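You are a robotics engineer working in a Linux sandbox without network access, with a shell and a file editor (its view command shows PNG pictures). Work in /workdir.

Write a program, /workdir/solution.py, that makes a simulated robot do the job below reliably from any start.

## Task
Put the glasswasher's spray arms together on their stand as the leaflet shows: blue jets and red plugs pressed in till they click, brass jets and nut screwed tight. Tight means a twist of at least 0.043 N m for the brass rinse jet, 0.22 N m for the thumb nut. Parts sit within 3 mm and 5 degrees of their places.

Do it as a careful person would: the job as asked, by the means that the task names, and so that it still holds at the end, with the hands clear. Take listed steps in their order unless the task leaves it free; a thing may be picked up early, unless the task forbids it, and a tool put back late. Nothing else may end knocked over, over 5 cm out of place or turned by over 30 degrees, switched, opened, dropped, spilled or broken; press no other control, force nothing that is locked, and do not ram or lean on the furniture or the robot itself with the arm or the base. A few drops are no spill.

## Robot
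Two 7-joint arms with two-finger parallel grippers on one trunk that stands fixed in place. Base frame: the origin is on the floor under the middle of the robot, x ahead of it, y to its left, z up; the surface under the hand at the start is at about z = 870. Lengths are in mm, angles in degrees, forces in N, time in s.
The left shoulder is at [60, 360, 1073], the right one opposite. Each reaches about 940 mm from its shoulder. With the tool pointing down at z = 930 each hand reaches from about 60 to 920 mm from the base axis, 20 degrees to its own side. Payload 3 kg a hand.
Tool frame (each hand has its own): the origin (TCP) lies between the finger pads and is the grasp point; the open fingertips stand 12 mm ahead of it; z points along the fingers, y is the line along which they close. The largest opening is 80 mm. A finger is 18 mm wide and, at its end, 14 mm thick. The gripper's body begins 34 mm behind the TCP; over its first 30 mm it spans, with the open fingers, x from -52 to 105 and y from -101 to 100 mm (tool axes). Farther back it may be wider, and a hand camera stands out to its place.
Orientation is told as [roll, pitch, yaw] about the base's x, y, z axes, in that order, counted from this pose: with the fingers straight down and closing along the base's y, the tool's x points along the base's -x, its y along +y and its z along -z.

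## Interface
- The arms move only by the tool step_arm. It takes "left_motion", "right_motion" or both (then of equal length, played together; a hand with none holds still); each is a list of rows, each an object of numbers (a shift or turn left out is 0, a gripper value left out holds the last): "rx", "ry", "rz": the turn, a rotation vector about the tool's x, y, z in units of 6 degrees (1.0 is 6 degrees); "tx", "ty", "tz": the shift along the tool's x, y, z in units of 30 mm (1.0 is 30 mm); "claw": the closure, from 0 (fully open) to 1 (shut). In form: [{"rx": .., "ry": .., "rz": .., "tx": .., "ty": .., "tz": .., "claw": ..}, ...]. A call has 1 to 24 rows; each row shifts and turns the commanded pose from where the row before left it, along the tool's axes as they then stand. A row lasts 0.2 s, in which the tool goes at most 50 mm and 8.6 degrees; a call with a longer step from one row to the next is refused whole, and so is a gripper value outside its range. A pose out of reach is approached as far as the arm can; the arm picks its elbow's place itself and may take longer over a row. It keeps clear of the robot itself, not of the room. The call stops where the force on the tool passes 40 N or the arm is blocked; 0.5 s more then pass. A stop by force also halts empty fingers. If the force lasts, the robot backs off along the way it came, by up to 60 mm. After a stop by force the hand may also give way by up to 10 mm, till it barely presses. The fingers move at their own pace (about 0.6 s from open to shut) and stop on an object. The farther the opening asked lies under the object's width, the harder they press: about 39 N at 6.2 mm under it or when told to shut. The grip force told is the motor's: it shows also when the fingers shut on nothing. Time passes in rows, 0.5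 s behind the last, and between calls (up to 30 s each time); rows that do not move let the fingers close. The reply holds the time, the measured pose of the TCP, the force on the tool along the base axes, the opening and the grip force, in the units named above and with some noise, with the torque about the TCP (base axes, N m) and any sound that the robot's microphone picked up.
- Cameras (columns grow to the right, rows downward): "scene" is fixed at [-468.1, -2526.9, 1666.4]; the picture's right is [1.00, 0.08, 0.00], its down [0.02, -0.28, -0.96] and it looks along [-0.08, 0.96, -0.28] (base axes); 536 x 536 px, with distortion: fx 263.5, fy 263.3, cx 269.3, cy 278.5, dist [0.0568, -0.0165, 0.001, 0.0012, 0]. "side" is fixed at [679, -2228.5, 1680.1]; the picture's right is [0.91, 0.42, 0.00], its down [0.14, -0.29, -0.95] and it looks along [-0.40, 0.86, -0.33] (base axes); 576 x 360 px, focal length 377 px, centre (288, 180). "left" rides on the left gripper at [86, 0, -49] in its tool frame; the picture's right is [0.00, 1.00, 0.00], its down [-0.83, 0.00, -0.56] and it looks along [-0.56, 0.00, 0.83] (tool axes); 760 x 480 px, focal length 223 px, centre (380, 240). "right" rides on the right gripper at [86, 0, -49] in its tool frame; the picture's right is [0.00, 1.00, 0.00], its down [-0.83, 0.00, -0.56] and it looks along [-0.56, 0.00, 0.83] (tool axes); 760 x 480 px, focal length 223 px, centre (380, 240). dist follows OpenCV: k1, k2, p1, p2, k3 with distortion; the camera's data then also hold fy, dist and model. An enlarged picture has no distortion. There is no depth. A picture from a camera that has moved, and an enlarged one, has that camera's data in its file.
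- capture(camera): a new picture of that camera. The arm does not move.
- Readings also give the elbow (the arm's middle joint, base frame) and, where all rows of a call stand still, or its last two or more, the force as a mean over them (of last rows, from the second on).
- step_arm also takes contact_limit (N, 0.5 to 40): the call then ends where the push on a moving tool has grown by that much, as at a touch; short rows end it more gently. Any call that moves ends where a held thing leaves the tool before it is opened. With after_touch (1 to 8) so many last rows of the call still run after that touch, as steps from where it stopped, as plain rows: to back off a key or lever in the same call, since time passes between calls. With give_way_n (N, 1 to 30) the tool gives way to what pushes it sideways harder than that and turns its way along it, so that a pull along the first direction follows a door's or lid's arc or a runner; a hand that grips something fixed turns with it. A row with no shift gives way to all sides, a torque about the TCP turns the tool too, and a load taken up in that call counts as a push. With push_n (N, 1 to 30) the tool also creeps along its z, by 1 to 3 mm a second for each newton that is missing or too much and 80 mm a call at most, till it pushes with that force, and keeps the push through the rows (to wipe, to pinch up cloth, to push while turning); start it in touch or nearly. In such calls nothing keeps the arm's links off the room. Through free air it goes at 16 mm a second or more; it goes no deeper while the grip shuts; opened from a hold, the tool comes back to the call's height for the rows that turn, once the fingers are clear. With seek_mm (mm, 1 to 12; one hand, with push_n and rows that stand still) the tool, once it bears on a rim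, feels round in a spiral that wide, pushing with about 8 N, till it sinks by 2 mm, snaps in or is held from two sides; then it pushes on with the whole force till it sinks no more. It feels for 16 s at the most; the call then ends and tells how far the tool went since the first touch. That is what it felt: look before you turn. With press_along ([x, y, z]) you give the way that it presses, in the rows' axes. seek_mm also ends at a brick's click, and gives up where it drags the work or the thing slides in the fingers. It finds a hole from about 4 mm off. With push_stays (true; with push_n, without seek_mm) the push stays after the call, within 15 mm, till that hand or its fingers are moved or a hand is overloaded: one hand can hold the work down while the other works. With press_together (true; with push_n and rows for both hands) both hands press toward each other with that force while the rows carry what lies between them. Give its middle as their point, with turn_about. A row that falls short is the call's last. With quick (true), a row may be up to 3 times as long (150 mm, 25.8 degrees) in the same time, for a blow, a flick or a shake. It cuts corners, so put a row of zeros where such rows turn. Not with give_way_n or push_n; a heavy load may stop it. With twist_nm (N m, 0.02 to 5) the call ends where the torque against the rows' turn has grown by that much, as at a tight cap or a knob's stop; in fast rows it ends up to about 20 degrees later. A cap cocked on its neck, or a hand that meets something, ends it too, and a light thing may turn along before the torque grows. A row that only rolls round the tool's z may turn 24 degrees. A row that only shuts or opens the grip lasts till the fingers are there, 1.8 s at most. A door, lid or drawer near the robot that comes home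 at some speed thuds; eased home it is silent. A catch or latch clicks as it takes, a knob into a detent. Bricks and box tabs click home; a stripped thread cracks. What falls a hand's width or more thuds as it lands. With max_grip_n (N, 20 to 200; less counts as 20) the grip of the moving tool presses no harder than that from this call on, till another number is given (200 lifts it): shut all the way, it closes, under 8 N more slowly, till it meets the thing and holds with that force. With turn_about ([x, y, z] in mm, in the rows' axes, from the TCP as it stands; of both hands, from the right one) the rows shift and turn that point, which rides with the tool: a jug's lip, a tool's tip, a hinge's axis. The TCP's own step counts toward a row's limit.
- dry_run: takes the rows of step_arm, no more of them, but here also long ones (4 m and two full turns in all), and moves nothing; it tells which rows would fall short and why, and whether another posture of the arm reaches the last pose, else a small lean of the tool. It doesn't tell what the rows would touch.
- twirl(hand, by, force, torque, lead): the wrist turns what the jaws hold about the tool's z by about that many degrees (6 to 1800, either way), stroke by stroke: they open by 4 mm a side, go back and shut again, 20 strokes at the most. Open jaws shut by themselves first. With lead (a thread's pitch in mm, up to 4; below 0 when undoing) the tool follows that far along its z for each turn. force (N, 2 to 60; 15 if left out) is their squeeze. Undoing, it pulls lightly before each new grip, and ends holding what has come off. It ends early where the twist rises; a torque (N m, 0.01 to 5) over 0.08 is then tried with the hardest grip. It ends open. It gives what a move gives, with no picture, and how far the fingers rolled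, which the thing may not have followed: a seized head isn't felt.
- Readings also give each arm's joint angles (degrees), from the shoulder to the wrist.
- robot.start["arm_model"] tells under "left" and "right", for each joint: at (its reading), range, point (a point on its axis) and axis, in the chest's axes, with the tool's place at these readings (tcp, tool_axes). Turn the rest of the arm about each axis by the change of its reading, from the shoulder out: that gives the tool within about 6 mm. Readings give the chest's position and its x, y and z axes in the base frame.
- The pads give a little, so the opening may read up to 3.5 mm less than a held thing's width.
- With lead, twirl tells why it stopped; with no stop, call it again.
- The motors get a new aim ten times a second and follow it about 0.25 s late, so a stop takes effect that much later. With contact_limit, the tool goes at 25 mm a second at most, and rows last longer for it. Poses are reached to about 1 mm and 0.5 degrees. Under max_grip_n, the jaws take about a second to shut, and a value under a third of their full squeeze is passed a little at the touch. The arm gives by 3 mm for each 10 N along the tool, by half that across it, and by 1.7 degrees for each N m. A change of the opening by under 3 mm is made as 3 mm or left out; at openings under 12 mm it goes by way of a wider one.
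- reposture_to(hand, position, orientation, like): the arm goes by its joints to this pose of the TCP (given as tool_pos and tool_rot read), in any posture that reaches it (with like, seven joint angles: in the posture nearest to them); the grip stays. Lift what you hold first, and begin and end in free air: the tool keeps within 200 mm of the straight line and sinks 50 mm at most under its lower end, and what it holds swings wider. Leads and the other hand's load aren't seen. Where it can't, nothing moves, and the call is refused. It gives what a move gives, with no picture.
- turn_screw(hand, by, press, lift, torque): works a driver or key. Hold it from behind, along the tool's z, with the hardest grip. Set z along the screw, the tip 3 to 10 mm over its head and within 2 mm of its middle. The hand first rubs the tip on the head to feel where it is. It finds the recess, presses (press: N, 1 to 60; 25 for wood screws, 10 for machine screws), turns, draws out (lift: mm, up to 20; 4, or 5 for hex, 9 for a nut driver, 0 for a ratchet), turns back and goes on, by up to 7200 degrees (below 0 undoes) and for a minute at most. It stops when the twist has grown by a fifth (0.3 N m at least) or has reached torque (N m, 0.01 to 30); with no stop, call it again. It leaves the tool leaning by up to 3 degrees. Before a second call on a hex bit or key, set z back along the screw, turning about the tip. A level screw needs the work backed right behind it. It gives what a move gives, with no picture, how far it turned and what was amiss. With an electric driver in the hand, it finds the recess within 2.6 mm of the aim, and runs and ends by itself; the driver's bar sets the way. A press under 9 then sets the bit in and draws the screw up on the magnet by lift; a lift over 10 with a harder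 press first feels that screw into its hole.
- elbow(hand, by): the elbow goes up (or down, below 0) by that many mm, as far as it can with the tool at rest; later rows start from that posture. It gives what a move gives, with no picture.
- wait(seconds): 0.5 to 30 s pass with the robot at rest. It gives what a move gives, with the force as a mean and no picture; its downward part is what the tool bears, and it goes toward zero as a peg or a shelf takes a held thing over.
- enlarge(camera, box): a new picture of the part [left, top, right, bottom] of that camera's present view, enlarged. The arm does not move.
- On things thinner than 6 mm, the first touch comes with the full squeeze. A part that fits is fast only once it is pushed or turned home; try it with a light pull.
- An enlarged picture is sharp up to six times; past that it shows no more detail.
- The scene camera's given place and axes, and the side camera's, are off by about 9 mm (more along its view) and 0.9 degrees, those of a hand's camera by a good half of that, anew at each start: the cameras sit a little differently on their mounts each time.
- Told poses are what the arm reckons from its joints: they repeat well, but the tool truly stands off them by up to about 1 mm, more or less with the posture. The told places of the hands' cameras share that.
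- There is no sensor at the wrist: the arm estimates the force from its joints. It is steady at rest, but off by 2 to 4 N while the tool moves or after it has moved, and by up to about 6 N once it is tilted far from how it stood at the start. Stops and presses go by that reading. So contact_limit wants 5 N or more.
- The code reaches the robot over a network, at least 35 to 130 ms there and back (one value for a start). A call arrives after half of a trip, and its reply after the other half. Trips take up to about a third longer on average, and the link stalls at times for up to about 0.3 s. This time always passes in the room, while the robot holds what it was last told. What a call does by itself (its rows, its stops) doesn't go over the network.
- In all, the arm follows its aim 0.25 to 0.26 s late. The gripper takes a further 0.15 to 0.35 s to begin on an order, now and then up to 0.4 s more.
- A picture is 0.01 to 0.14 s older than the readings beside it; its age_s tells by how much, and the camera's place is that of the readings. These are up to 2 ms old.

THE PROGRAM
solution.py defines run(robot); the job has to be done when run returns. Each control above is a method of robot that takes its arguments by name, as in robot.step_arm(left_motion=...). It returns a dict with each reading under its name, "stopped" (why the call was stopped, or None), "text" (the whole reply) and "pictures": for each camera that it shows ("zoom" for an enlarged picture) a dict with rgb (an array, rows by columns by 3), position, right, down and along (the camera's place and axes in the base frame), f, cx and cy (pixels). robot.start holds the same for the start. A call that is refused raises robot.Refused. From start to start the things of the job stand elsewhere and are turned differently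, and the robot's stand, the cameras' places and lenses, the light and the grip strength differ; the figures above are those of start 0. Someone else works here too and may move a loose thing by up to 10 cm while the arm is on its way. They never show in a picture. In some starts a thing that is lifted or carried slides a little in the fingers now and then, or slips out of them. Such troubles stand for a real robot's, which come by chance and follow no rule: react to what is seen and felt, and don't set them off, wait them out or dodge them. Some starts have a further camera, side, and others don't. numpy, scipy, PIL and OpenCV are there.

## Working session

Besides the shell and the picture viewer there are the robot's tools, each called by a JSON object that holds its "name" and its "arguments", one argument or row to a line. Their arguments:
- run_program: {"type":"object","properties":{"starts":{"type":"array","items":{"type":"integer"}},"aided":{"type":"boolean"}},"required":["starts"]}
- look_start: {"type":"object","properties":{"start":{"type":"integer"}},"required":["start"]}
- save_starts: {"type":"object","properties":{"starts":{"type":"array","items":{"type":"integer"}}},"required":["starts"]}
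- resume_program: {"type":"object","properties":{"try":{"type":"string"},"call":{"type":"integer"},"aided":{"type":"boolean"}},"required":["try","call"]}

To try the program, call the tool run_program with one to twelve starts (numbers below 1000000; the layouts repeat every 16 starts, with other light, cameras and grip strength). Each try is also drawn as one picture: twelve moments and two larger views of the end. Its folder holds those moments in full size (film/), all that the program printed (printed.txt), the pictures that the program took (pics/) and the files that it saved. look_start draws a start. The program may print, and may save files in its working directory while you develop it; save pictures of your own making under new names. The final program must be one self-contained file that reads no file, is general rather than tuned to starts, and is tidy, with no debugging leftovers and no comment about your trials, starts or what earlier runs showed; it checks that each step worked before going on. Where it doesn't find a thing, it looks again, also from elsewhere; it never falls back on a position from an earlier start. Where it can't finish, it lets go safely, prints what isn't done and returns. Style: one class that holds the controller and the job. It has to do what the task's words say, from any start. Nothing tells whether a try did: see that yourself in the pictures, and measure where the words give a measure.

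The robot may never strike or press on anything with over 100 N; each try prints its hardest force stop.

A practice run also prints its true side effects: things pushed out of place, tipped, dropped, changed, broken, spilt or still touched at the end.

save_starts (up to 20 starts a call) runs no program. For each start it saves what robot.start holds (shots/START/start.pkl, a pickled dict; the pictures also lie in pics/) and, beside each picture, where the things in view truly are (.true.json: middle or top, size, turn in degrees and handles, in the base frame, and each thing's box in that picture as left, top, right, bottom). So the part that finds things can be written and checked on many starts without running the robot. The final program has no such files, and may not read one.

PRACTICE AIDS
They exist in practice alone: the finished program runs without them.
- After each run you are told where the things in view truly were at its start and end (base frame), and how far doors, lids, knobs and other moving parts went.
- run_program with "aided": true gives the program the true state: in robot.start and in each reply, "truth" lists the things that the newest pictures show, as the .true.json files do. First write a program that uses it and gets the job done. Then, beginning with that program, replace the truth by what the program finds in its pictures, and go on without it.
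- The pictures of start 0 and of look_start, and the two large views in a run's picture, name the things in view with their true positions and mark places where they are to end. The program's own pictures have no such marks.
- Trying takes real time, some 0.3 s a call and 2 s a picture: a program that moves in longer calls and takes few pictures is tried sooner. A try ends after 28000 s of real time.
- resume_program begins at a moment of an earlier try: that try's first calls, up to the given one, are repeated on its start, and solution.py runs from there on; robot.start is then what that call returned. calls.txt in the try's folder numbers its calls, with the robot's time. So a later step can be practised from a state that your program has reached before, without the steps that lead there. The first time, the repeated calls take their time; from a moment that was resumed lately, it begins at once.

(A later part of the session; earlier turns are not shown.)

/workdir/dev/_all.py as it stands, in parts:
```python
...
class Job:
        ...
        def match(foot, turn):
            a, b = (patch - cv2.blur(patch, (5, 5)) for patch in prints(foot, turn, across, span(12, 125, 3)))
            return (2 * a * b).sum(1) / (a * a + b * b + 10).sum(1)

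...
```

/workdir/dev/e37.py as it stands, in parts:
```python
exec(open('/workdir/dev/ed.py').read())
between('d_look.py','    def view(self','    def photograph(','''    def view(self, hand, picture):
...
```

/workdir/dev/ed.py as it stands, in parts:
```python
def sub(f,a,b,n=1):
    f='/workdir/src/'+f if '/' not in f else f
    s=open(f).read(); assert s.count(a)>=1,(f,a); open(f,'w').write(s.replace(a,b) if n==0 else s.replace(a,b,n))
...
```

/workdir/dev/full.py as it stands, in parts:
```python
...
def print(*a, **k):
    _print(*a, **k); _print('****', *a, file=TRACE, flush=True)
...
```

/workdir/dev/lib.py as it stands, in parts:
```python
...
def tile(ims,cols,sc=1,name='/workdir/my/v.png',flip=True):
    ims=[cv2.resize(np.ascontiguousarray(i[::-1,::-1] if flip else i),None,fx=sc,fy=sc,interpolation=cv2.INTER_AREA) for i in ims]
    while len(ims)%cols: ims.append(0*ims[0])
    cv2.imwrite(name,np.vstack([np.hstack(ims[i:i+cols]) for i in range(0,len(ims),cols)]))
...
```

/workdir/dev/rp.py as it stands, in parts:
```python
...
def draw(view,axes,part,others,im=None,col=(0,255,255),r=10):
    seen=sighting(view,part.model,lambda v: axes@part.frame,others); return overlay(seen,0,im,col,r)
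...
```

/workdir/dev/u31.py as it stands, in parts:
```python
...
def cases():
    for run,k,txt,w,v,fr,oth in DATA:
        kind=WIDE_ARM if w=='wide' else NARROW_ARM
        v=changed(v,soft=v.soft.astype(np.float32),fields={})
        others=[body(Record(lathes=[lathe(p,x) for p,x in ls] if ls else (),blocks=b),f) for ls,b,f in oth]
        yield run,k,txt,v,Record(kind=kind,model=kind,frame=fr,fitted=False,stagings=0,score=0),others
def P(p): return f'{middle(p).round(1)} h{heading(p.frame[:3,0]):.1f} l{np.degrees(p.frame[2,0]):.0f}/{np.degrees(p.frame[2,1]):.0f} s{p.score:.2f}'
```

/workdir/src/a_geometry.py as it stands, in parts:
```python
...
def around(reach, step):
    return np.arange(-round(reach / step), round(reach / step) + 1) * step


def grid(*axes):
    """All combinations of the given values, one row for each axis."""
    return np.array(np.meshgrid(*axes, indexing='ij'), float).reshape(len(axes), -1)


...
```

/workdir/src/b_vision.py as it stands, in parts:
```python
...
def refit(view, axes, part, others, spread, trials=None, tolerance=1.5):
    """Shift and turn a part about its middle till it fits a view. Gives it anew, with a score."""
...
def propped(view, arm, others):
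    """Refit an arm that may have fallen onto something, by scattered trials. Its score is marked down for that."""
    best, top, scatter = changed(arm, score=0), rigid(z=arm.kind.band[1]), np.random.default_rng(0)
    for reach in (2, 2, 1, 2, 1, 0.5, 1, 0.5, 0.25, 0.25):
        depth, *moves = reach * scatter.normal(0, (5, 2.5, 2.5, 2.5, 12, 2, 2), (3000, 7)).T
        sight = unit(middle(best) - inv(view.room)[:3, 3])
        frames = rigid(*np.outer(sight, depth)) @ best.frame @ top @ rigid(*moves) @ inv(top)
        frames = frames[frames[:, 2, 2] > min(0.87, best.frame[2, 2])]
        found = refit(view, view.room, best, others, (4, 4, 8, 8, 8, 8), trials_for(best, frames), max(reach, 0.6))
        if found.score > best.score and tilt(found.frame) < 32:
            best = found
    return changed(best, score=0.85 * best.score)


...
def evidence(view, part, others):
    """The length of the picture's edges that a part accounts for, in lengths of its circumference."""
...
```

```bash
cd /workdir; cat src/h_act.py; cat dev/u31.py dev/rp.py dev/t19.py dev/u33.py
```

```text
    # ------------------------------------------------------------ handling the parts

    def rise(self, hand, distance):
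        """Go straight up. After a push the first try falls short by what the arm gave."""
        goal = raised(self.pose(hand), distance)
        for _ in range(2):
            if self.pose(hand)[2] < goal[2] - 3:
                stopped = self.glide(hand, goal, step=20)['stopped']
                if stopped:
                    raise RuntimeError(f'the {hand} hand was stopped: {stopped}')

    def lower(self, hand, goal, feel, push=8):
        """Come straight down to a pose, feeling the last of the way. Gives how far short the hand stopped."""
        self.move(hand, raised(goal, max(self.pose(hand)[2] - goal[2], feel)), raised(goal, feel))
        self.glide(hand, goal, step=np.clip(feel / 8, 1.5, 4), contact_limit=push)
        return self.pose(hand)[2] - goal[2]

    def back_off(self, hand, trouble):
        """Rise from the work and report the trouble."""
        self.rise(hand, HOVER)
        raise RuntimeError(trouble)

    def pick(self, grip):
        """Look at a part from over the grip, settle the grip on what shows, and lift the part."""
        hand, name = grip.hand, grip.part.kind.name
        self.set_jaws(hand, grip.opening)
        for _ in range(3):
            first = grip.pose
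            self.travel(hand, raised(first, HOVER))
            grip = self.choose_grip([self.look_at_loose(hand, grip.part)], grip.onwards, [hand], first)
            if grip is None:
                raise RuntimeError(f'the {name} lies otherwise than it seemed')
            if norm(grip.pose - first) < 12:
                break
        else:
            self.travel(hand, raised(grip.pose, HOVER))
        if abs(self.opening(hand) - grip.opening) > 1:
            self.set_jaws(hand, grip.opening + 7)
            self.set_jaws(hand, grip.opening)
        if self.lower(hand, grip.pose, 20) > 3:
            self.back_off(hand, f'the fingers met something beside the {name}')
        self.set_jaws(hand, 0)
        width = self.opening(hand) + PAD_GIVE
        if width < 0.65 * grip.width:
            self.set_jaws(hand, grip.opening)
            self.back_off(hand, f'the fingers missed the {name}')
        self.held = gripped(changed(grip, pose=self.pose(hand), width=width,
                                    square=grip.square and abs(width - grip.width) < 2))
        self.replace(grip.part)
        self.lifted.append(grip.part.kind)
        self.rise(hand, 25)

    def let_go(self, part):
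        """Open the fingers round the held part, which is then known as given, and rise from it."""
        hand, width = self.held.hand, self.held.width
        self.set_jaws(hand, width + RELEASE)
        self.held = None
        self.replace(None, part)
        self.rise(hand, HOVER)

    def put_down(self):
        """Lay the held part on the free table."""
        self.look_at_held()
        held, plan = self.held, self.staging(self.held)
        if plan is None:
            raise RuntimeError(f'there is no place to put the {held.kind.name} down')
        held.socket = None
        self.travel(held.hand, raised(plan.pose, 25))
        self.lower(held.hand, plan.pose, 14)
        self.let_go(changed(held, frame=plan.frame, stagings=held.stagings + 1))

    def put_in(self, plan):
        """Line the held part up with its seat by sight, lower it there and let it go."""
        held, hand, kind = self.held, self.held.hand, self.held.kind
        held.socket, held.misses = plan.socket, held.misses + 1
        entry = (kind.stem if kind.arm else STAND.top - kind.seat) - (kind.proud - 1)
        hover = raised(plan.pose, entry - plan.lack + 16)
        eye = (tool_frame(hover) @ CAMERA_MOUNT)[2, 3] - self.seat(kind, plan.socket)[2, 3]
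        self.travel(hand, raised(hover, max(EYE_HEIGHT - eye, 0)))
        aim = self.look_at_seat(hand, kind, plan.socket)[1][:3, 3] + [0, 0, kind.proud - 1]
        self.chart()
        if eye < EYE_HEIGHT - 10:
            self.move(hand, hover)
        if not self.look_at_held():
            raise RuntimeError(f'the {kind.name} does not sit well between the fingers')
        (goal,), (lack,) = self.lowered(held, aim, upright_pitch(held), plan.pose[4:])
        if lack > kind.slack + 2.6 or norm(goal - plan.pose) > 15:
            raise RuntimeError(f'the {kind.name} has shifted between the fingers')
        glance = self.glance_at_arm() if kind.arm is NARROW_ARM else None
        if self.lower(hand, raised(goal, -min(lack, 1)), entry - lack + 5, 9) > 3.5:
            self.back_off(hand, f'the {kind.name} did not go in')
        if glance and self.socket_slipped(glance):
            self.back_off(hand, f'the {kind.arm.name} spun away under the {kind.name}')
        self.pending = self.as_placed(held, 0)
        self.let_go(self.pending)

    def as_placed(self, held, misses):
        """The record of a held part once it has been let go over its seat."""
        turn = heading((self.tool(held.hand) @ held.frame)[:3, 0])
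        frame = rigid(*self.seat(held.kind, held.socket)[:3, 3] + [0, 0, held.kind.proud], rz=turn)
        return changed(held, model=head_of(held.kind), frame=frame, fitted=True, fast=False, filled=[],
                       misses=misses)

    def press(self, hand, pose):
        """Push on a jet or plug with the shut fingers, harder and harder, till it clicks. Tells whether it did."""
        self.set_jaws(hand, 0)
        for push in (22, 28, 34):
            self.move(hand, raised(pose, 10), raised(pose, 3))
            reply = self.glide(hand, raised(pose, -38), step=2, contact_limit=push)
            self.rise(hand, pose[2] + 10 - self.pose(hand)[2])
            if 'snap' in str(reply.get('heard')):
                return True
        return False

    def screw(self, hand, pose, kind):
        """Turn a jet or the nut till the twist rises, and try that again. Tells whether it is tight."""
        if self.lower(hand, pose, 12) > 3:
            self.back_off(hand, f'the fingers met something beside the {kind.name}')
        tight = 0
        for _ in range(8):
            before = self.joints(hand)[6]
            reply = self.command('twirl', hand=hand, by=1800, **kind.twist)
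            self.yaws[hand] += SIDES[hand] * (self.joints(hand)[6] - before)
            tight = tight + 1 if 'twist' in str(reply['stopped']) else 0
            if tight == 2 or reply['stopped'] and not tight:
                break
        return tight == 2

    def secure(self):
        """Press or screw home the part that was put in its place, if it takes that, and see that it is home."""
        part, kind = self.pending, self.pending.kind
        if kind.proud or part.misses:
            plan = self.station(part)
            if plan is None:
                raise RuntimeError(f'the {kind.name} is out of reach')
            part.hand = plan.hand
            self.set_jaws(part.hand, 2 * kind.radius + 9)
            self.travel(part.hand, raised(plan.pose, 25))
        hand, gap = part.hand, self.measure_gap()
        if kind.proud and not part.fast:
            level = kind.band[0] + 0.6 if kind.twist else kind.lathes[0].top
            pose = np.r_[position(part) + [0, 0, level + PAD_TIP], plan.pose[3:]]
            part.fast = self.screw(hand, pose, kind) if kind.twist else self.press(hand, pose)
            self.move(hand, raised(np.r_[pose[:3], self.pose(hand)[3:]], 25))
            self.travel(hand, raised(pose, 25))
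            gap = self.measure_gap()
        if gap > (2 if part.fast or not kind.proud else 0.5) or kind.twist and not part.fast:
            part.fast = False
            raise RuntimeError(f'the {kind.name} is not home')
        self.tick_off()

    def tick_off(self):
        """Count the part that was put in its place as home."""
        part, self.pending = self.pending, None
        self.done.append(part.kind)
        if part.socket:
            arm = self.mounted(part.kind.arm)
            arm.model, arm.filled = with_insert(arm.model, part.kind, part.socket), [*arm.filled, part.socket]
            self.replace(part)

    def turn_arm(self, plan):
        """Turn a mounted arm on the spindle, with the fingers astride its bar."""
        arm, hand = plan.arm, plan.hand
        self.set_jaws(hand, plan.width + 10)
        self.travel(hand, raised(plan.arc[0], 30))
        if self.lower(hand, plan.arc[0], 24) > 3:
            self.back_off(hand, f'the fingers met the {arm.kind.name}')
        self.set_jaws(hand, plan.width + 1)
        self.move(hand, *plan.arc[1:], contact_limit=12)
        self.set_jaws(hand, plan.width + 10)
        arm.frame = rigid(*position(arm), rz=heading(arm.frame[:3, 0]) + plan.arc[-1, 4] - plan.arc[0, 4])
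        self.chart()
        self.rise(hand, HOVER)

    def turn_to(self, kind, goal):
        """The shortest turn that brings an arm to a heading; none if it is not on the stand yet."""
        return wrap(goal - heading(self.mounted(kind).frame[:3, 0]), 180) if kind in self.done else 0

    def arrange(self, wide, narrow, tolerance):
        """Turn the mounted arms to these headings. The wide one can be reached only while they cross."""
        for _ in range(12):
            self.inspect()
            turn = self.turn_to(WIDE_ARM, wide)
            if abs(turn) > tolerance:
                step = np.clip(turn, -50, 50)
                plan = self.swing(WIDE_ARM, step) or self.swing(
                    NARROW_ARM, self.turn_to(NARROW_ARM, wide - turn + step / 2 + 90))
            elif abs(self.turn_to(NARROW_ARM, narrow)) > tolerance:
                plan = self.swing(NARROW_ARM, self.turn_to(NARROW_ARM, narrow))
            else:
                return
            if plan is None:
                raise RuntimeError('the arms cannot be turned')
            self.turn_arm(plan)
        raise RuntimeError('the arms do not stay as they are turned')

    # ------------------------------------------------------------ the course of the work

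    def next_kind(self):
        return next((kind for kind in LEAFLET_ORDER if self.done.count(kind) < kind.count), None)

    def advance(self):
        """Take the next step that the state of the work calls for."""
        kind = self.next_kind()
        if self.map is None:
            self.find_stand()
            self.chart()
        elif not self.calibrated:
            self.calibrate()
            self.calibrated = True
            self.survey(LEAFLET_ORDER, tuple(SIDES))
        elif self.pending:
            self.secure()
        elif self.held:
            plan = (self.held.kind is kind and self.held.misses < 3 and not self.turned_away(kind)
                    and self.placing(self.held, 1.2))
            if plan:
                self.put_in(plan)
            else:
                self.put_down()
        elif kind:
            self.fetch(kind)
        else:
            self.arrange(WORK_HEADING, WORK_HEADING - 90, 1)
            self.finished = True

    def turned_away(self, kind):
        return kind.arm is not None and abs(self.turn_to(kind.arm, WORK_HEADING)) > 15

    def fetch(self, kind):
        """Pick up a part of this kind. What the arms are about to cover is laid aside first."""
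        if kind is WIDE_ARM or self.turned_away(kind):
            grip = self.choose_grip(self.in_the_way(), [self.staging])
            if grip:
                return self.pick(grip)
            if kind.arm:
                self.arrange(WORK_HEADING, WORK_HEADING, 6)
        grip = self.choose_grip(self.loose(kind), [self.placing, self.staging])
        if grip:
            return self.pick(grip)
        if WIDE_ARM in self.done:
            self.uncover(kind)
        raise RuntimeError(f'no {kind.name} was to be ' + ('reached' if self.loose(kind) else 'seen'))

    def uncover(self, kind):
        """Turn the arms away from a part that has come to lie under them, or from where it may lie hidden."""
        turns = [turn for turn in WORK_HEADING + np.array([45, -45, 90, 25, -25, 0])
                 if abs(self.turn_to(WIDE_ARM, turn)) > 12]
        turn = min(turns, key=lambda turn: min((self.hindrance(part, turn) for part in self.loose(kind)), default=0)
                   + 0.03 * abs(turn - WORK_HEADING))
        self.arrange(turn, turn, 6)

    def recover(self):
        """After a setback, see what is still in the jaws or in its place, and look for what is not."""
        hands = sorted(SIDES, key=lambda hand: -norm(self.pose(hand) - self.rest_pose(hand)))
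        self.dead_ends.append(self.pose(hands[0]))
        if self.pending:
            self.pending.misses += 1
            if self.pending.misses > 2 and self.pending.fast:
                self.tick_off()
            elif self.pending.misses > 2:
                self.replace(self.pending)
                self.pending = None
        if self.held and self.opening(self.held.hand) < self.held.width - 6:
            lost, self.held = self.held, None
            spot = self.pose(lost.hand)[:2]
            if lost.socket is not None and norm(spot - self.seat(lost.kind, lost.socket)[:2, 3]) < 40:
                self.pending = self.as_placed(lost, 2)
                self.replace(None, self.pending)
        if self.calibrated and (not self.held or self.held.kind.arm):
            self.inspect()
        missing = [kind for kind in LEAFLET_ORDER if len(self.loose(kind)) < self.to_find(kind)]
        if self.calibrated and missing and not self.held:
            self.survey(missing, hands)

    def work(self):
        """Go on step by step till all is done, or till the setbacks at one part become too many."""
        setbacks, troubled = {}, False
        while not self.finished and setbacks.get(len(self.done), 0) < PATIENCE:
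            try:
                if troubled and self.map:
                    troubled = False
                    self.recover()
                self.advance()
            except RuntimeError as trouble:
                print(f'Setback: {trouble}.')
                setbacks[len(self.done)], troubled = setbacks.get(len(self.done), 0) + 1, True

    def withdraw(self):
        """Put down what is still held and take both hands away."""
        steps = [self.put_down] * bool(self.held) + [partial(self.rest, hand) for hand in SIDES]
        for step in steps if self.map else ():
            try:
                step()
            except RuntimeError as trouble:
                print(f'While withdrawing: {trouble}.')

    def run(self):
        self.work()
        self.withdraw()
        left = [f'{kind.count - self.done.count(kind)} x {kind.name}' for kind in LEAFLET_ORDER
                if self.done.count(kind) < kind.count]
        print('The spray arms are assembled.' if self.finished else
              'Not done: ' + ', '.join([*left, 'setting the arms crosswise']) + '.')


def run(robot):
    Job(robot).run()
exec(open('/workdir/dev/rp.py').read())
DATA=pickle.load(open('/workdir/my/armlooks.pkl','rb'))
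def cases():
    for run,k,txt,w,v,fr,oth in DATA:
        kind=WIDE_ARM if w=='wide' else NARROW_ARM
        v=changed(v,soft=v.soft.astype(np.float32),fields={})
        others=[body(Record(lathes=[lathe(p,x) for p,x in ls] if ls else (),blocks=b),f) for ls,b,f in oth]
        yield run,k,txt,v,Record(kind=kind,model=kind,frame=fr,fitted=False,stagings=0,score=0),others
def P(p): return f'{middle(p).round(1)} h{heading(p.frame[:3,0]):.1f} l{np.degrees(p.frame[2,0]):.0f}/{np.degrees(p.frame[2,1]):.0f} s{p.score:.2f}'
exec(open('/workdir/dev/lib.py').read())
class _U(pickle.Unpickler):
    def persistent_load(s, name): return next(k for k in LEAFLET_ORDER if k.name == name)
def snaps(d):
    out=[]
    with open(d+'/snaps.pkl','rb') as f:
        while True:
            try: out.append(_U(f).load())
            except EOFError: return out
def rundir(r):
    return r if '/' in r else glob.glob('/workdir/runs/'+r)[0]
def old_state(j,rp):
    k=Job(rp); rows={'left':[], 'right':[]}
    for nm,a,r in rp.log[1:]:
        if nm=='refused': continue
        k.readings.update({x:v for x,v in r.items() if x!='pictures'})
        if nm=='enlarge': T=k.tool(a['camera']); rows[a['camera']].append((T, np.array(r['pictures']['zoom']['position'])-(T@CAMERA_MOUNT)[:3,3]))
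    for h in rows:
        x=np.linalg.lstsq(np.vstack([np.c_[np.eye(3),T[:3,:3]] for T,e in rows[h]]),np.concatenate([e for T,e in rows[h]]),rcond=None)[0]
        j.offsets[h]=x[:3]; j.mounts[h]=rigid(*x[3:])@CAMERA_MOUNT@j.mounts[h]
def load(d,n,last=True):
    """Job at the latest snapshot at or before call n."""
    d=rundir(d); rp=Replay(d)
    if 'left' not in rp.start.get('pictures',{}):
        first=decode(pickle.load(open(sorted(glob.glob('/workdir/runs/*_'+d.split('_')[-1]+'/log.pkl'))[0],'rb'))[2]); rp.start={**first,**rp.start,'pictures':first['pictures']}
    j=Job(rp)
    c=[s for s in snaps(d) if s[0]<=n]
    m=c[-1][0]; st=c[-1][1] if last else [s for s in c if s[0]==m][0][1]
    vars(j).update(st); rp.n=m
    if 'offsets' not in st: old_state(j,rp)
    for nm,a,r in rp.log[1:m+1]:
        if nm!='refused': j.readings.update({k:v for k,v in r.items() if k!='pictures'})
    if j.stand is not None: j.chart()
    return j
def at(j,n):
    """Readings as they were after call n."""
    for nm,a,r in j.robot.log[1:n+1]:
        if nm!='refused': j.readings.update({k:v for k,v in r.items() if k!='pictures'})
    j.robot.n=n
def view_at(j,n):
    at(j,n); nm,a,r=j.robot.log[n]; assert nm=='enlarge',nm
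    return j.view(a['camera'],decode(r)['pictures']['zoom'])
def draw(view,axes,part,others,im=None,col=(0,255,255),r=10):
    seen=sighting(view,part.model,lambda v: axes@part.frame,others); return overlay(seen,0,im,col,r)
SHOTS=[]
_refit0=refit
def spy():
    global refit
    def refit(view,axes,part,others,*a,**k):
        o=_refit0(view,axes,part,others,*a,**k)
        im=draw(view,axes,part,others,None,(0,0,255),8); im=draw(view,axes,o,others,im)
        im=np.ascontiguousarray(im[::-1,::-1]); cv2.putText(im,f'{o.score:.2f}',(5,25),0,0.8,(255,255,255),2); SHOTS.append(im[::-1,::-1])
        return o
def rel(j,p): return np.r_[np.array(p[:3])-j.stand,p[3:]].round(1).tolist()
def D(j,p): return f'{p.kind.name} {rel(j,middle(p))} t{tilt(p.frame):.0f} h{heading(p.frame[:3, 2 * (p.kind not in ARMS)]):.0f} s{getattr(p,"score",0):.2f}'
def step(j):
    try: j.advance()
    except RuntimeError as e: print('setback',e)
    except EndOfLog as e: print('eol',e)
from data import *
import sys,os
# survey offline with scan(), keep the parts for planner tests
for n in map(int,sys.argv[1:]):
    j,view,N=cached(n); j.chart(); t0=time.time(); allf=[]
    sp=j.spot_parts
    def spy(v):
        f=sp(v); allf.extend(f); return f
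    j.spot_parts=spy
    for hand,ks in (('left',(16,17,18,19)),('right',(8,9,10,11))):
        it=iter(ks); view(ks[0]); j.photograph=lambda *a:view(next(it)); j.scan(hand)
    miss=[k.name for k in LEAFLET_ORDER if len(j.loose(k))<k.count]
    rest=sorted([p for p in allf if not any(norm(middle(p)-middle(q))<10 for q in j.parts)],key=lambda p:-p.score/p.kind.least)
    print(n,f'{time.time()-t0:.0f}s','missing',miss,'odd',[(p.kind.name,round(tilt(p.frame)),(middle(p)-j.stand).round().tolist()) for p in j.parts if askew(p) or tilt(p.frame)>170 or p.kind is NUT or p.kind is SLEEVE],'min',min((round(float(p.score/p.kind.least),2),p.kind.name) for p in j.parts),'rest',[(p.kind.name,float(round(p.score/p.kind.least,2))) for p in rest[:2]],flush=True)
    pickle.dump([(p.kind.name,p.frame,p.score) for p in j.parts],open(f'/workdir/my/parts{n}.pkl','wb'))
# re-does the close looks at jets and compares with what the run saw
exec(open('/workdir/dev/rp.py').read())
import re
ims=[]; N=0
for run in sys.argv[1:]:
    tr=open(rundir(run)+'/trace.txt').read(); rp=Replay(rundir(run)); S=snaps(rundir(run))
    for m in re.finditer(r'PICK (blue|brass) jet \[(.*?)\] t(\d+) h(-?\d+).*\n\[(\d+) \d+s\]   seen \S+ jet \[(.*?)\] t(\d+) h(-?\d+) s(\S+)',tr):
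        n=int(m[5]); j=Job(rp); vars(j).update([s for s in S if s[0]<n][-1][1]); kind=BLUE_JET if m[1]=='blue' else BRASS_JET
        part=min(j.loose(kind),key=lambda p: norm(middle(p)-j.stand-np.array(eval(m[2])))); j.chart()
        v=view_at(j,n); f=j.locate(v,kind,middle(part),j.scenery(v,part),9,part); N+=1
        old=leaning([int(m[7])],[int(m[8])])[0][:3,2]
        if dot(old,f.frame[:3,2])<0.97 or f.score<0.9*float(m[9]):
            print(run,n,'prior',D(j,part),'| old t',m[7],'h',m[8],m[9],'| new',D(j,f),flush=True)
            c=project(v,carry(v.room,middle(f)[None]))[0]; s=scale_at(v,f.frame)
            ims.append(cv2.resize(cv2.getRectSubPix(draw(v,v.room,f,[],r=14),(int(34*s),int(34*s)),tuple(map(float,c))),(220,220)))
print(N)
if ims: tile(ims,6)
```

```bash
cd /workdir; export OMP_NUM_THREADS=1; cat dev/lib.py | head -60; cat dev/mk2.sh; cat > dev/u34.py <<'E'
exec(open('/workdir/dev/u31.py').read())
import time
for run,k,txt,v,arm,others in cases():
    t=time.time()
    trials = grid(around(8, 1), around(8, 1), [0], [0], [0], around(3, 1))
    a=refit(v,v.room,arm,others,(3,3,0.5,0.05,0.05,3),trials,1)
    b=propped(v,a,others)
    print(run,k,arm.kind.name,'|',P(a),'|',P(b),f'{time.time()-t:.1f}s',flush=True)
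E
timeout 550 python dev/u34.py
```

```text
import sys,pickle,glob,time,json
sys.path.insert(0,'/workdir/dev')
_src=''.join(open(f).read() for f in sorted(glob.glob('/workdir/src/[a-z]_*.py')))
open('/workdir/dev/_all.py','w').write(_src)
exec(compile(_src,'/workdir/dev/_all.py','exec'))
np.set_printoptions(precision=2, suppress=True, linewidth=170)
def tile(ims,cols,sc=1,name='/workdir/my/v.png',flip=True):
    ims=[cv2.resize(np.ascontiguousarray(i[::-1,::-1] if flip else i),None,fx=sc,fy=sc,interpolation=cv2.INTER_AREA) for i in ims]
    while len(ims)%cols: ims.append(0*ims[0])
    cv2.imwrite(name,np.vstack([np.hstack(ims[i:i+cols]) for i in range(0,len(ims),cols)]))
def dots(im,uv,col=(0,255,255),r=10):
    for a in uv:
        if abs(a).max()<5000: cv2.circle(im,tuple(np.round(a*16).astype(int)),r,col,-1,cv2.LINE_AA,4)
    return im
def bgr(view): return np.ascontiguousarray(np.clip((view.soft/16)**2,0,255).astype(np.uint8)[:,:,::-1])
def overlay(seen,values,im=None,col=(0,255,255),r=10):
    im=bgr(seen.view) if im is None else im; e=edges_of(seen,values)
    return dots(im,image_edges(seen.view,e,seen.place(values))[0],col,r) if len(e) else im
def readlog(d):
    out=[]
    with open(d+'/log.pkl','rb') as f:
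        while True:
            try: out.append(pickle.load(f))
            except EOFError: return out
def decode(r):
    r=dict(r)
    if 'pictures' in r: r['pictures']={c:{**p,'rgb':cv2.imdecode(p['rgb'],1)} for c,p in r['pictures'].items()}
    return r
class EndOfLog(Exception): pass
class Replay:
    class Refused(Exception): pass
    def __init__(s,d): s.log=readlog(d); s.start=decode(s.log[0][2]); s.n=0
    def __getattr__(s,name):
        def call(**k):
            s.n+=1
            if s.n>=len(s.log): raise EndOfLog('end')
            nm,a,r=s.log[s.n]
            if nm=='refused': raise s.Refused(r['text'])
            if nm!=name: raise EndOfLog(f'diverged at {s.n}: {nm} vs {name}')
            return decode(r)
        return call
cd /workdir; cat src/[a-z]_*.py dev/rec.py dev/$1.py > solution.py; python -m py_compile solution.py && wc -l solution.py
030_start8 191 wide arm | [840.4  55.5 889.5] h89.9 l-0/-0 s0.65 | [845.4  49.  898.1] h100.8 l11/28 s0.45 1.0s
030_start8 217 wide arm | [805.5  -0.3 889.6] h93.7 l0/0 s0.47 | [805.4  -0.3 889.7] h93.7 l0/0 s0.42 1.1s
030_start8 245 wide arm | [805.6   0.5 889.8] h93.5 l-0/0 s0.64 | [805.7   0.5 889.9] h93.5 l-0/-0 s0.56 1.5s
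030_start8 265 wide arm | [665.2 -22.6 889.9] h167.8 l0/0 s0.76 | [665.3 -22.7 889.6] h167.9 l-0/1 s0.66 1.2s
030_start8 295 wide arm | [675.1 -43.  893.9] h19.7 l1/-5 s0.32 | [676.3 -46.2 897.6] h20.3 l-1/-22 s0.59 1.1s
030_start8 381 wide arm | [674.6 -43.1 897.7] h20.5 l-1/-9 s0.35 | [676.1 -46.  897.5] h20.2 l-1/-22 s0.53 1.1s
030_start8 395 wide arm | [681.2 -36.7 896.7] h18.8 l-1/-16 s0.24 | [680.3 -30.1 889.8] h18.4 l0/-0 s0.58 1.2s
030_start8 413 wide arm | [ 484.2 -198.9  882.5] h45.9 l1/-1 s0.29 | [ 485.2 -194.8  881.3] h45.1 l0/-0 s0.45 1.6s
030_start8 498 wide arm | [ 485.1 -195.   881.5] h44.9 l0/0 s0.56 | [ 485.1 -194.9  881.3] h45.1 l0/0 s0.50 1.1s
030_start8 1046 narrow arm | [ 840.1 -304.9  886.1] h90.0 l0/0 s0.66 | [ 840.1 -304.9  886.1] h90.1 l0/-0 s0.56 1.0s
030_start9 97 wide arm | [739.9 155.4 889.5] h90.0 l-0/-0 s0.67 | [739.9 155.4 889.5] h90.0 l-0/-0 s0.57 1.1s
030_start9 121 wide arm | [740.5 155.4 889.6] h90.0 l-0/-0 s0.68 | [740.4 155.4 889.6] h90.0 l-0/0 s0.58 1.2s
030_start9 146 wide arm | [690.5  66.  900.5] h96.3 l2/-16 s0.56 | [691.4  65.9 901. ] h95.8 l2/-24 s0.66 1.1s
030_start9 224 wide arm | [381.4  40.8 882. ] h92.0 l0/0 s0.56 | [381.4  40.9 881.9] h92.0 l0/0 s0.47 1.3s
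030_start9 837 narrow arm | [ 740.  -204.9  886.3] h90.0 l0/0 s0.70 | [ 739.9 -204.8  886. ] h89.9 l0/0 s0.60 1.0s
030_start9 892 narrow arm | [658.9 -90.6 896.7] h87.4 l1/3 s0.26 | [659.  -91.6 901.2] h88.8 l3/4 s0.63 1.0s
030_start9 921 narrow arm | [658.9 -92.4 901.6] h88.9 l2/4 s0.72 | [659.  -92.5 901.3] h88.8 l2/4 s0.61 1.0s
030_start10 106 wide arm | [842.5 148.3 889.4] h83.8 l-0/-0 s0.62 | [842.3 148.5 889.4] h83.9 l0/-0 s0.55 1.2s
030_start10 130 wide arm | [777.9  83.  900.8] h74.4 l-3/9 s0.58 | [778.   82.9 900.5] h74.5 l-3/9 s0.52 1.1s
030_start10 162 wide arm | [748.3  16.5 902.5] h85.5 l-1/1 s0.30 | [747.5  14.3 904.4] h87.3 l-2/2 s0.39 1.2s
030_start10 193 wide arm | [748.7  15.6 904.5] h87.0 l-2/1 s0.48 | [748.7  15.4 904.3] h87.1 l-2/1 s0.43 1.2s
030_start10 233 wide arm | [749.9  15.8 904.7] h87.4 l-2/1 s0.70 | [750.   15.8 904.6] h87.5 l-2/1 s0.61 1.1s
030_start10 999 narrow arm | [ 840.2 -255.1  886.2] h89.9 l-0/-0 s0.56 | [ 840.2 -255.1  886.3] h90.0 l0/0 s0.50 0.9s
030_start10 1044 narrow arm | [809.4 -96.6 886.1] h95.7 l0/0 s0.76 | [809.3 -96.5 885.8] h95.7 l0/0 s0.65 1.0s
030_start11 142 wide arm | [790.1 105.5 889.1] h89.9 l-0/0 s0.64 | [790.1 105.4 889. ] h89.9 l-0/0 s0.56 1.1s
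029_start32 87 wide arm | [846.  256.4 888.8] h98.6 l-0/0 s0.60 | [853.5 253.2 898.5] h106.7 l11/28 s0.51 1.1s
029_start32 451 narrow arm | [ 840.1 -154.8  886.1] h90.1 l-0/-0 s0.54 | [ 840.1 -154.8  886.1] h90.1 l0/-0 s0.46 1.0s
029_start34 78 wide arm | [790.5 155.1 889.8] h90.0 l-0/0 s0.68 | [790.5 155.1 889.8] h90.0 l-0/0 s0.58 1.2s
029_start34 101 wide arm | [759.7  71.5 889.5] h93.8 l-0/0 s0.35 | [758.3  75.8 894.1] h93.7 l1/11 s0.60 1.1s
029_start34 504 narrow arm | [ 793.3 -205.8  886.5] h88.0 l0/-0 s0.75 | [ 793.3 -205.7  886.4] h88.1 l0/-0 s0.64 1.0s
029_start35 141 wide arm | [831.9  61.  889.3] h89.3 l-0/0 s0.61 | [844.7  47.5 903.5] h106.4 l9/28 s0.66 1.0s
029_start35 472 narrow arm | [ 840.  -255.2  885.7] h90.2 l-0/-0 s0.51 | [ 839.9 -255.3  885.8] h90.1 l-0/-0 s0.43 1.0s
029_start37 126 wide arm | [839.6 204.9 889.4] h89.9 l-0/0 s0.62 | [839.6 204.8 889.3] h89.9 l-0/0 s0.52 1.1s
029_start37 457 narrow arm | [ 845.7 -179.8  886.2] h86.7 l0/0 s0.51 | [ 845.8 -179.8  886.1] h86.7 l0/-0 s0.46 1.0s
```

View /workdir/my/v2.png

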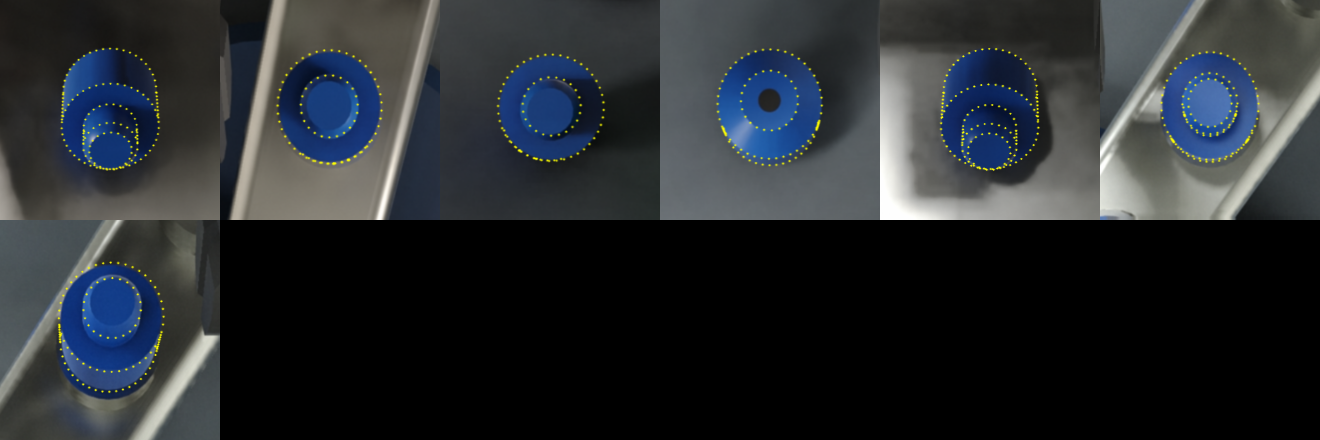

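```bash
cd /workdir; export OMP_NUM_THREADS=1; cat > dev/u35.py <<'E'
exec(open('/workdir/dev/u31.py').read())
ims=[]
for run,k,txt,v,arm,others in cases():
    if (run,k) not in (('030_start8',191),('029_start32',87),('029_start35',141),('029_start34',101)): continue
    trials = grid(around(8, 1), around(8, 1), [0], [0], [0], around(3, 1))
    a=refit(v,v.room,arm,others,(3,3,0.5,0.05,0.05,3),trials,1)
    b=propped(v,a,others)
    print(run,k,P(a),evidence(v,a,others),P(b),evidence(v,b,others))
    ims+= [draw(v,v.room,a,others,r=20),draw(v,v.room,b,others,r=20)]
tile(ims,2,0.7)
E
timeout 550 python dev/u35.py
```

```text
030_start8 191 [840.4  55.5 889.5] h89.9 l-0/-0 s0.65 1.8014832936830205 [845.4  49.  898.1] h100.8 l11/28 s0.45 0.47815821895043126
029_start32 87 [846.  256.4 888.8] h98.6 l-0/0 s0.60 1.8059617983959029 [853.5 253.2 898.5] h106.7 l11/28 s0.51 0.614295639919933
029_start34 101 [759.7  71.5 889.5] h93.8 l-0/0 s0.35 1.007811313534393 [758.3  75.8 894.1] h93.7 l1/11 s0.60 2.099788273566607
029_start35 141 [831.9  61.  889.3] h89.3 l-0/0 s0.61 1.6434757516192735 [844.7  47.5 903.5] h106.4 l9/28 s0.66 0.7112499229499877
```

View /workdir/my/v.png

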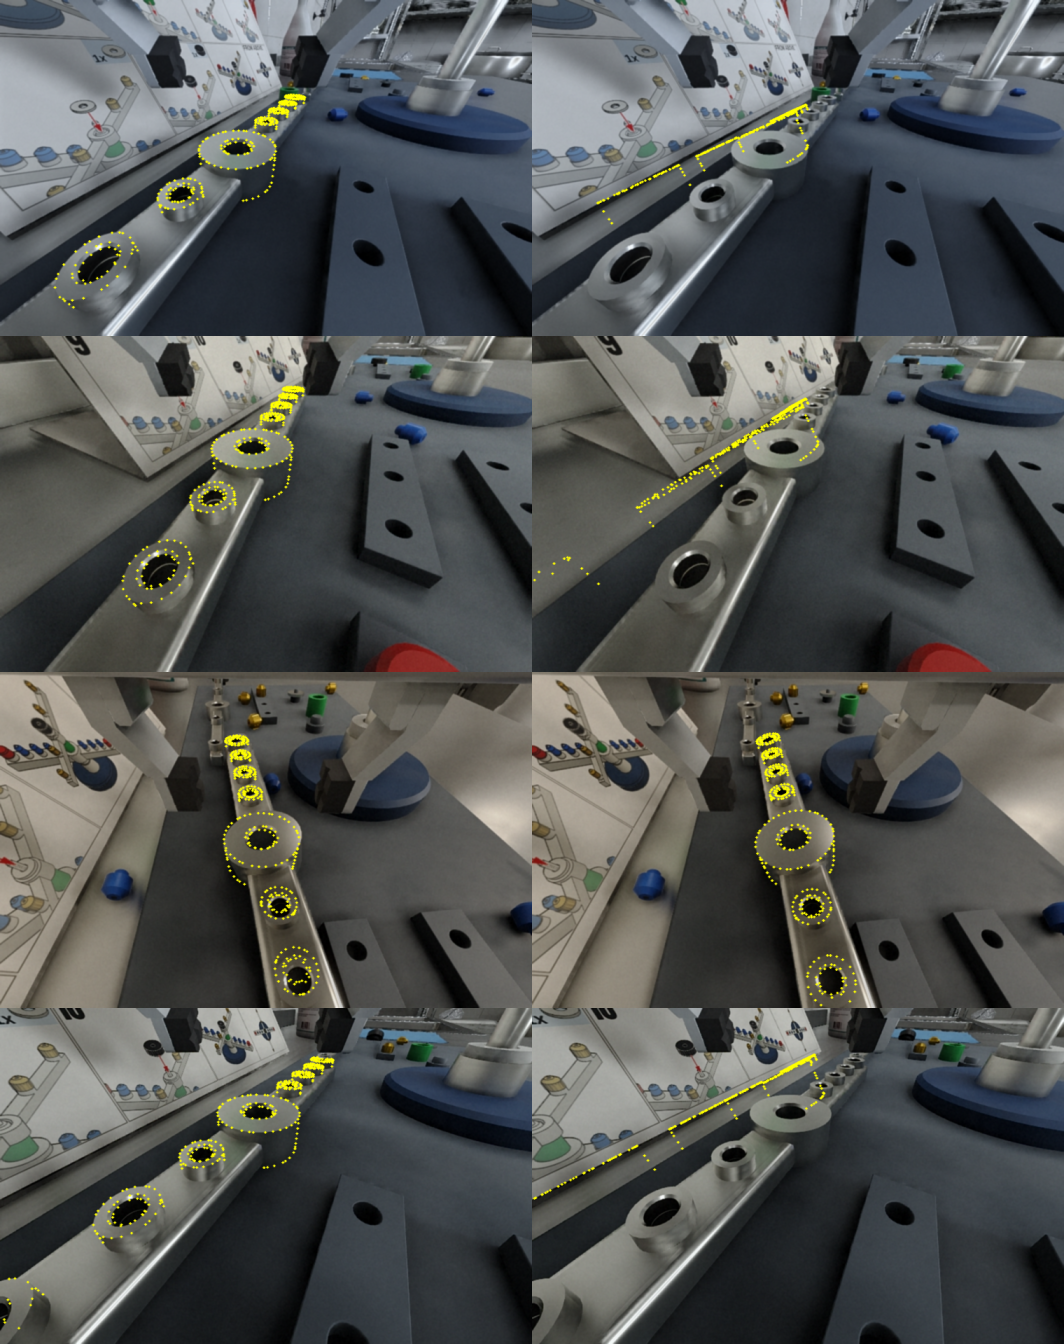

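```bash
cd /workdir; export OMP_NUM_THREADS=1; cat dev/ed.py; python - <<'E'
exec(open('/workdir/dev/ed.py').read())
sub('src/b_vision.py','''    """Refit an arm that may have fallen onto something, by scattered trials. Its score is marked down for that."""
''','''    """Refit an arm that may have fallen onto something, by scattered trials. Its score is marked down for that.

    Steep trials are left out, and so are those that show it edge-on, which any straight line would match.
    """
''')
sub('src/b_vision.py','''        frames = frames[frames[:, 2, 2] > min(0.87, best.frame[2, 2])]
''','''        ways = np.c_[[0, 0, 1], -sight]
        frames = frames[(frames[:, :3, 2] @ ways > np.minimum((0.87, 0.35), best.frame[:3, 2] @ ways)).all(1)]
''')
E
timeout 550 python dev/u34.py
```

```text
def sub(f,a,b,n=1):
    f='/workdir/src/'+f if '/' not in f else f
    s=open(f).read(); assert s.count(a)>=1,(f,a); open(f,'w').write(s.replace(a,b) if n==0 else s.replace(a,b,n))
def between(f,a,b,new):
    f='/workdir/src/'+f if '/' not in f else f
    s=open(f).read(); i=s.index(a); k=s.index(b,i) if b else len(s); open(f,'w').write(s[:i]+new+s[k:])
030_start8 191 wide arm | [840.4  55.5 889.5] h89.9 l-0/-0 s0.65 | [847.8  59.8 903.2] h101.4 l7/28 s0.61 0.9s
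030_start8 217 wide arm | [805.5  -0.3 889.6] h93.7 l0/0 s0.47 | [805.4  -0.3 889.7] h93.7 l0/0 s0.42 1.1s
030_start8 245 wide arm | [805.6   0.5 889.8] h93.5 l-0/0 s0.64 | [805.7   0.5 889.9] h93.5 l-0/-0 s0.56 1.0s
030_start8 265 wide arm | [665.2 -22.6 889.9] h167.8 l0/0 s0.76 | [665.3 -22.7 889.6] h167.9 l-0/1 s0.66 1.0s
030_start8 295 wide arm | [675.1 -43.  893.9] h19.7 l1/-5 s0.32 | [676.3 -46.2 897.6] h20.3 l-1/-22 s0.59 1.0s
030_start8 381 wide arm | [674.6 -43.1 897.7] h20.5 l-1/-9 s0.35 | [676.1 -46.  897.5] h20.2 l-1/-22 s0.53 1.1s
030_start8 395 wide arm | [681.2 -36.7 896.7] h18.8 l-1/-16 s0.24 | [680.3 -30.1 889.8] h18.4 l0/-0 s0.58 1.1s
030_start8 413 wide arm | [ 484.2 -198.9  882.5] h45.9 l1/-1 s0.29 | [ 485.2 -194.8  881.3] h45.1 l0/-0 s0.45 1.1s
030_start8 498 wide arm | [ 485.1 -195.   881.5] h44.9 l0/0 s0.56 | [ 485.1 -194.9  881.3] h45.1 l0/0 s0.50 1.1s
030_start8 1046 narrow arm | [ 840.1 -304.9  886.1] h90.0 l0/0 s0.66 | [ 840.1 -304.9  886.1] h90.1 l0/-0 s0.56 0.9s
030_start9 97 wide arm | [739.9 155.4 889.5] h90.0 l-0/-0 s0.67 | [739.9 155.4 889.5] h90.0 l-0/-0 s0.57 1.1s
030_start9 121 wide arm | [740.5 155.4 889.6] h90.0 l-0/-0 s0.68 | [740.4 155.4 889.6] h90.0 l-0/0 s0.58 1.1s
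030_start9 146 wide arm | [690.5  66.  900.5] h96.3 l2/-16 s0.56 | [691.4  65.9 901. ] h95.8 l2/-24 s0.66 1.0s
030_start9 224 wide arm | [381.4  40.8 882. ] h92.0 l0/0 s0.56 | [381.4  40.9 881.9] h92.0 l0/0 s0.47 1.2s
030_start9 837 narrow arm | [ 740.  -204.9  886.3] h90.0 l0/0 s0.70 | [ 739.9 -204.8  886. ] h89.9 l0/0 s0.60 1.0s
030_start9 892 narrow arm | [658.9 -90.6 896.7] h87.4 l1/3 s0.26 | [659.  -91.6 901.2] h88.8 l3/4 s0.63 1.0s
030_start9 921 narrow arm | [658.9 -92.4 901.6] h88.9 l2/4 s0.72 | [659.  -92.5 901.3] h88.8 l2/4 s0.61 0.9s
030_start10 106 wide arm | [842.5 148.3 889.4] h83.8 l-0/-0 s0.62 | [842.3 148.5 889.4] h83.9 l0/-0 s0.55 1.0s
030_start10 130 wide arm | [777.9  83.  900.8] h74.4 l-3/9 s0.58 | [778.   82.9 900.5] h74.5 l-3/9 s0.52 1.1s
030_start10 162 wide arm | [748.3  16.5 902.5] h85.5 l-1/1 s0.30 | [747.5  14.3 904.4] h87.3 l-2/2 s0.39 1.2s
030_start10 193 wide arm | [748.7  15.6 904.5] h87.0 l-2/1 s0.48 | [748.7  15.4 904.3] h87.1 l-2/1 s0.43 1.2s
030_start10 233 wide arm | [749.9  15.8 904.7] h87.4 l-2/1 s0.70 | [750.   15.8 904.6] h87.5 l-2/1 s0.61 1.1s
030_start10 999 narrow arm | [ 840.2 -255.1  886.2] h89.9 l-0/-0 s0.56 | [ 840.2 -255.1  886.3] h90.0 l0/0 s0.50 0.9s
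030_start10 1044 narrow arm | [809.4 -96.6 886.1] h95.7 l0/0 s0.76 | [809.3 -96.5 885.8] h95.7 l0/0 s0.65 0.9s
030_start11 142 wide arm | [790.1 105.5 889.1] h89.9 l-0/0 s0.64 | [790.1 105.4 889. ] h89.9 l-0/0 s0.56 1.1s
029_start32 87 wide arm | [846.  256.4 888.8] h98.6 l-0/0 s0.60 | [846.  256.3 888.8] h98.5 l-0/-0 s0.52 1.0s
029_start32 451 narrow arm | [ 840.1 -154.8  886.1] h90.1 l-0/-0 s0.54 | [ 840.1 -154.8  886.1] h90.1 l0/-0 s0.46 0.8s
029_start34 78 wide arm | [790.5 155.1 889.8] h90.0 l-0/0 s0.68 | [790.5 155.1 889.8] h90.0 l-0/0 s0.58 1.0s
029_start34 101 wide arm | [759.7  71.5 889.5] h93.8 l-0/0 s0.35 | [758.3  75.8 894.1] h93.7 l1/11 s0.60 1.0s
029_start34 504 narrow arm | [ 793.3 -205.8  886.5] h88.0 l0/-0 s0.75 | [ 793.3 -205.7  886.4] h88.1 l0/-0 s0.64 0.8s
029_start35 141 wide arm | [831.9  61.  889.3] h89.3 l-0/0 s0.61 | [831.9  61.  889.2] h89.2 l-0/-0 s0.54 1.0s
029_start35 472 narrow arm | [ 840.  -255.2  885.7] h90.2 l-0/-0 s0.51 | [ 839.9 -255.3  885.8] h90.1 l-0/-0 s0.43 0.9s
029_start37 126 wide arm | [839.6 204.9 889.4] h89.9 l-0/0 s0.62 | [839.6 204.8 889.3] h89.9 l-0/0 s0.52 1.1s
029_start37 457 narrow arm | [ 845.7 -179.8  886.2] h86.7 l0/0 s0.51 | [ 845.8 -179.8  886.1] h86.7 l0/-0 s0.46 1.0s
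```

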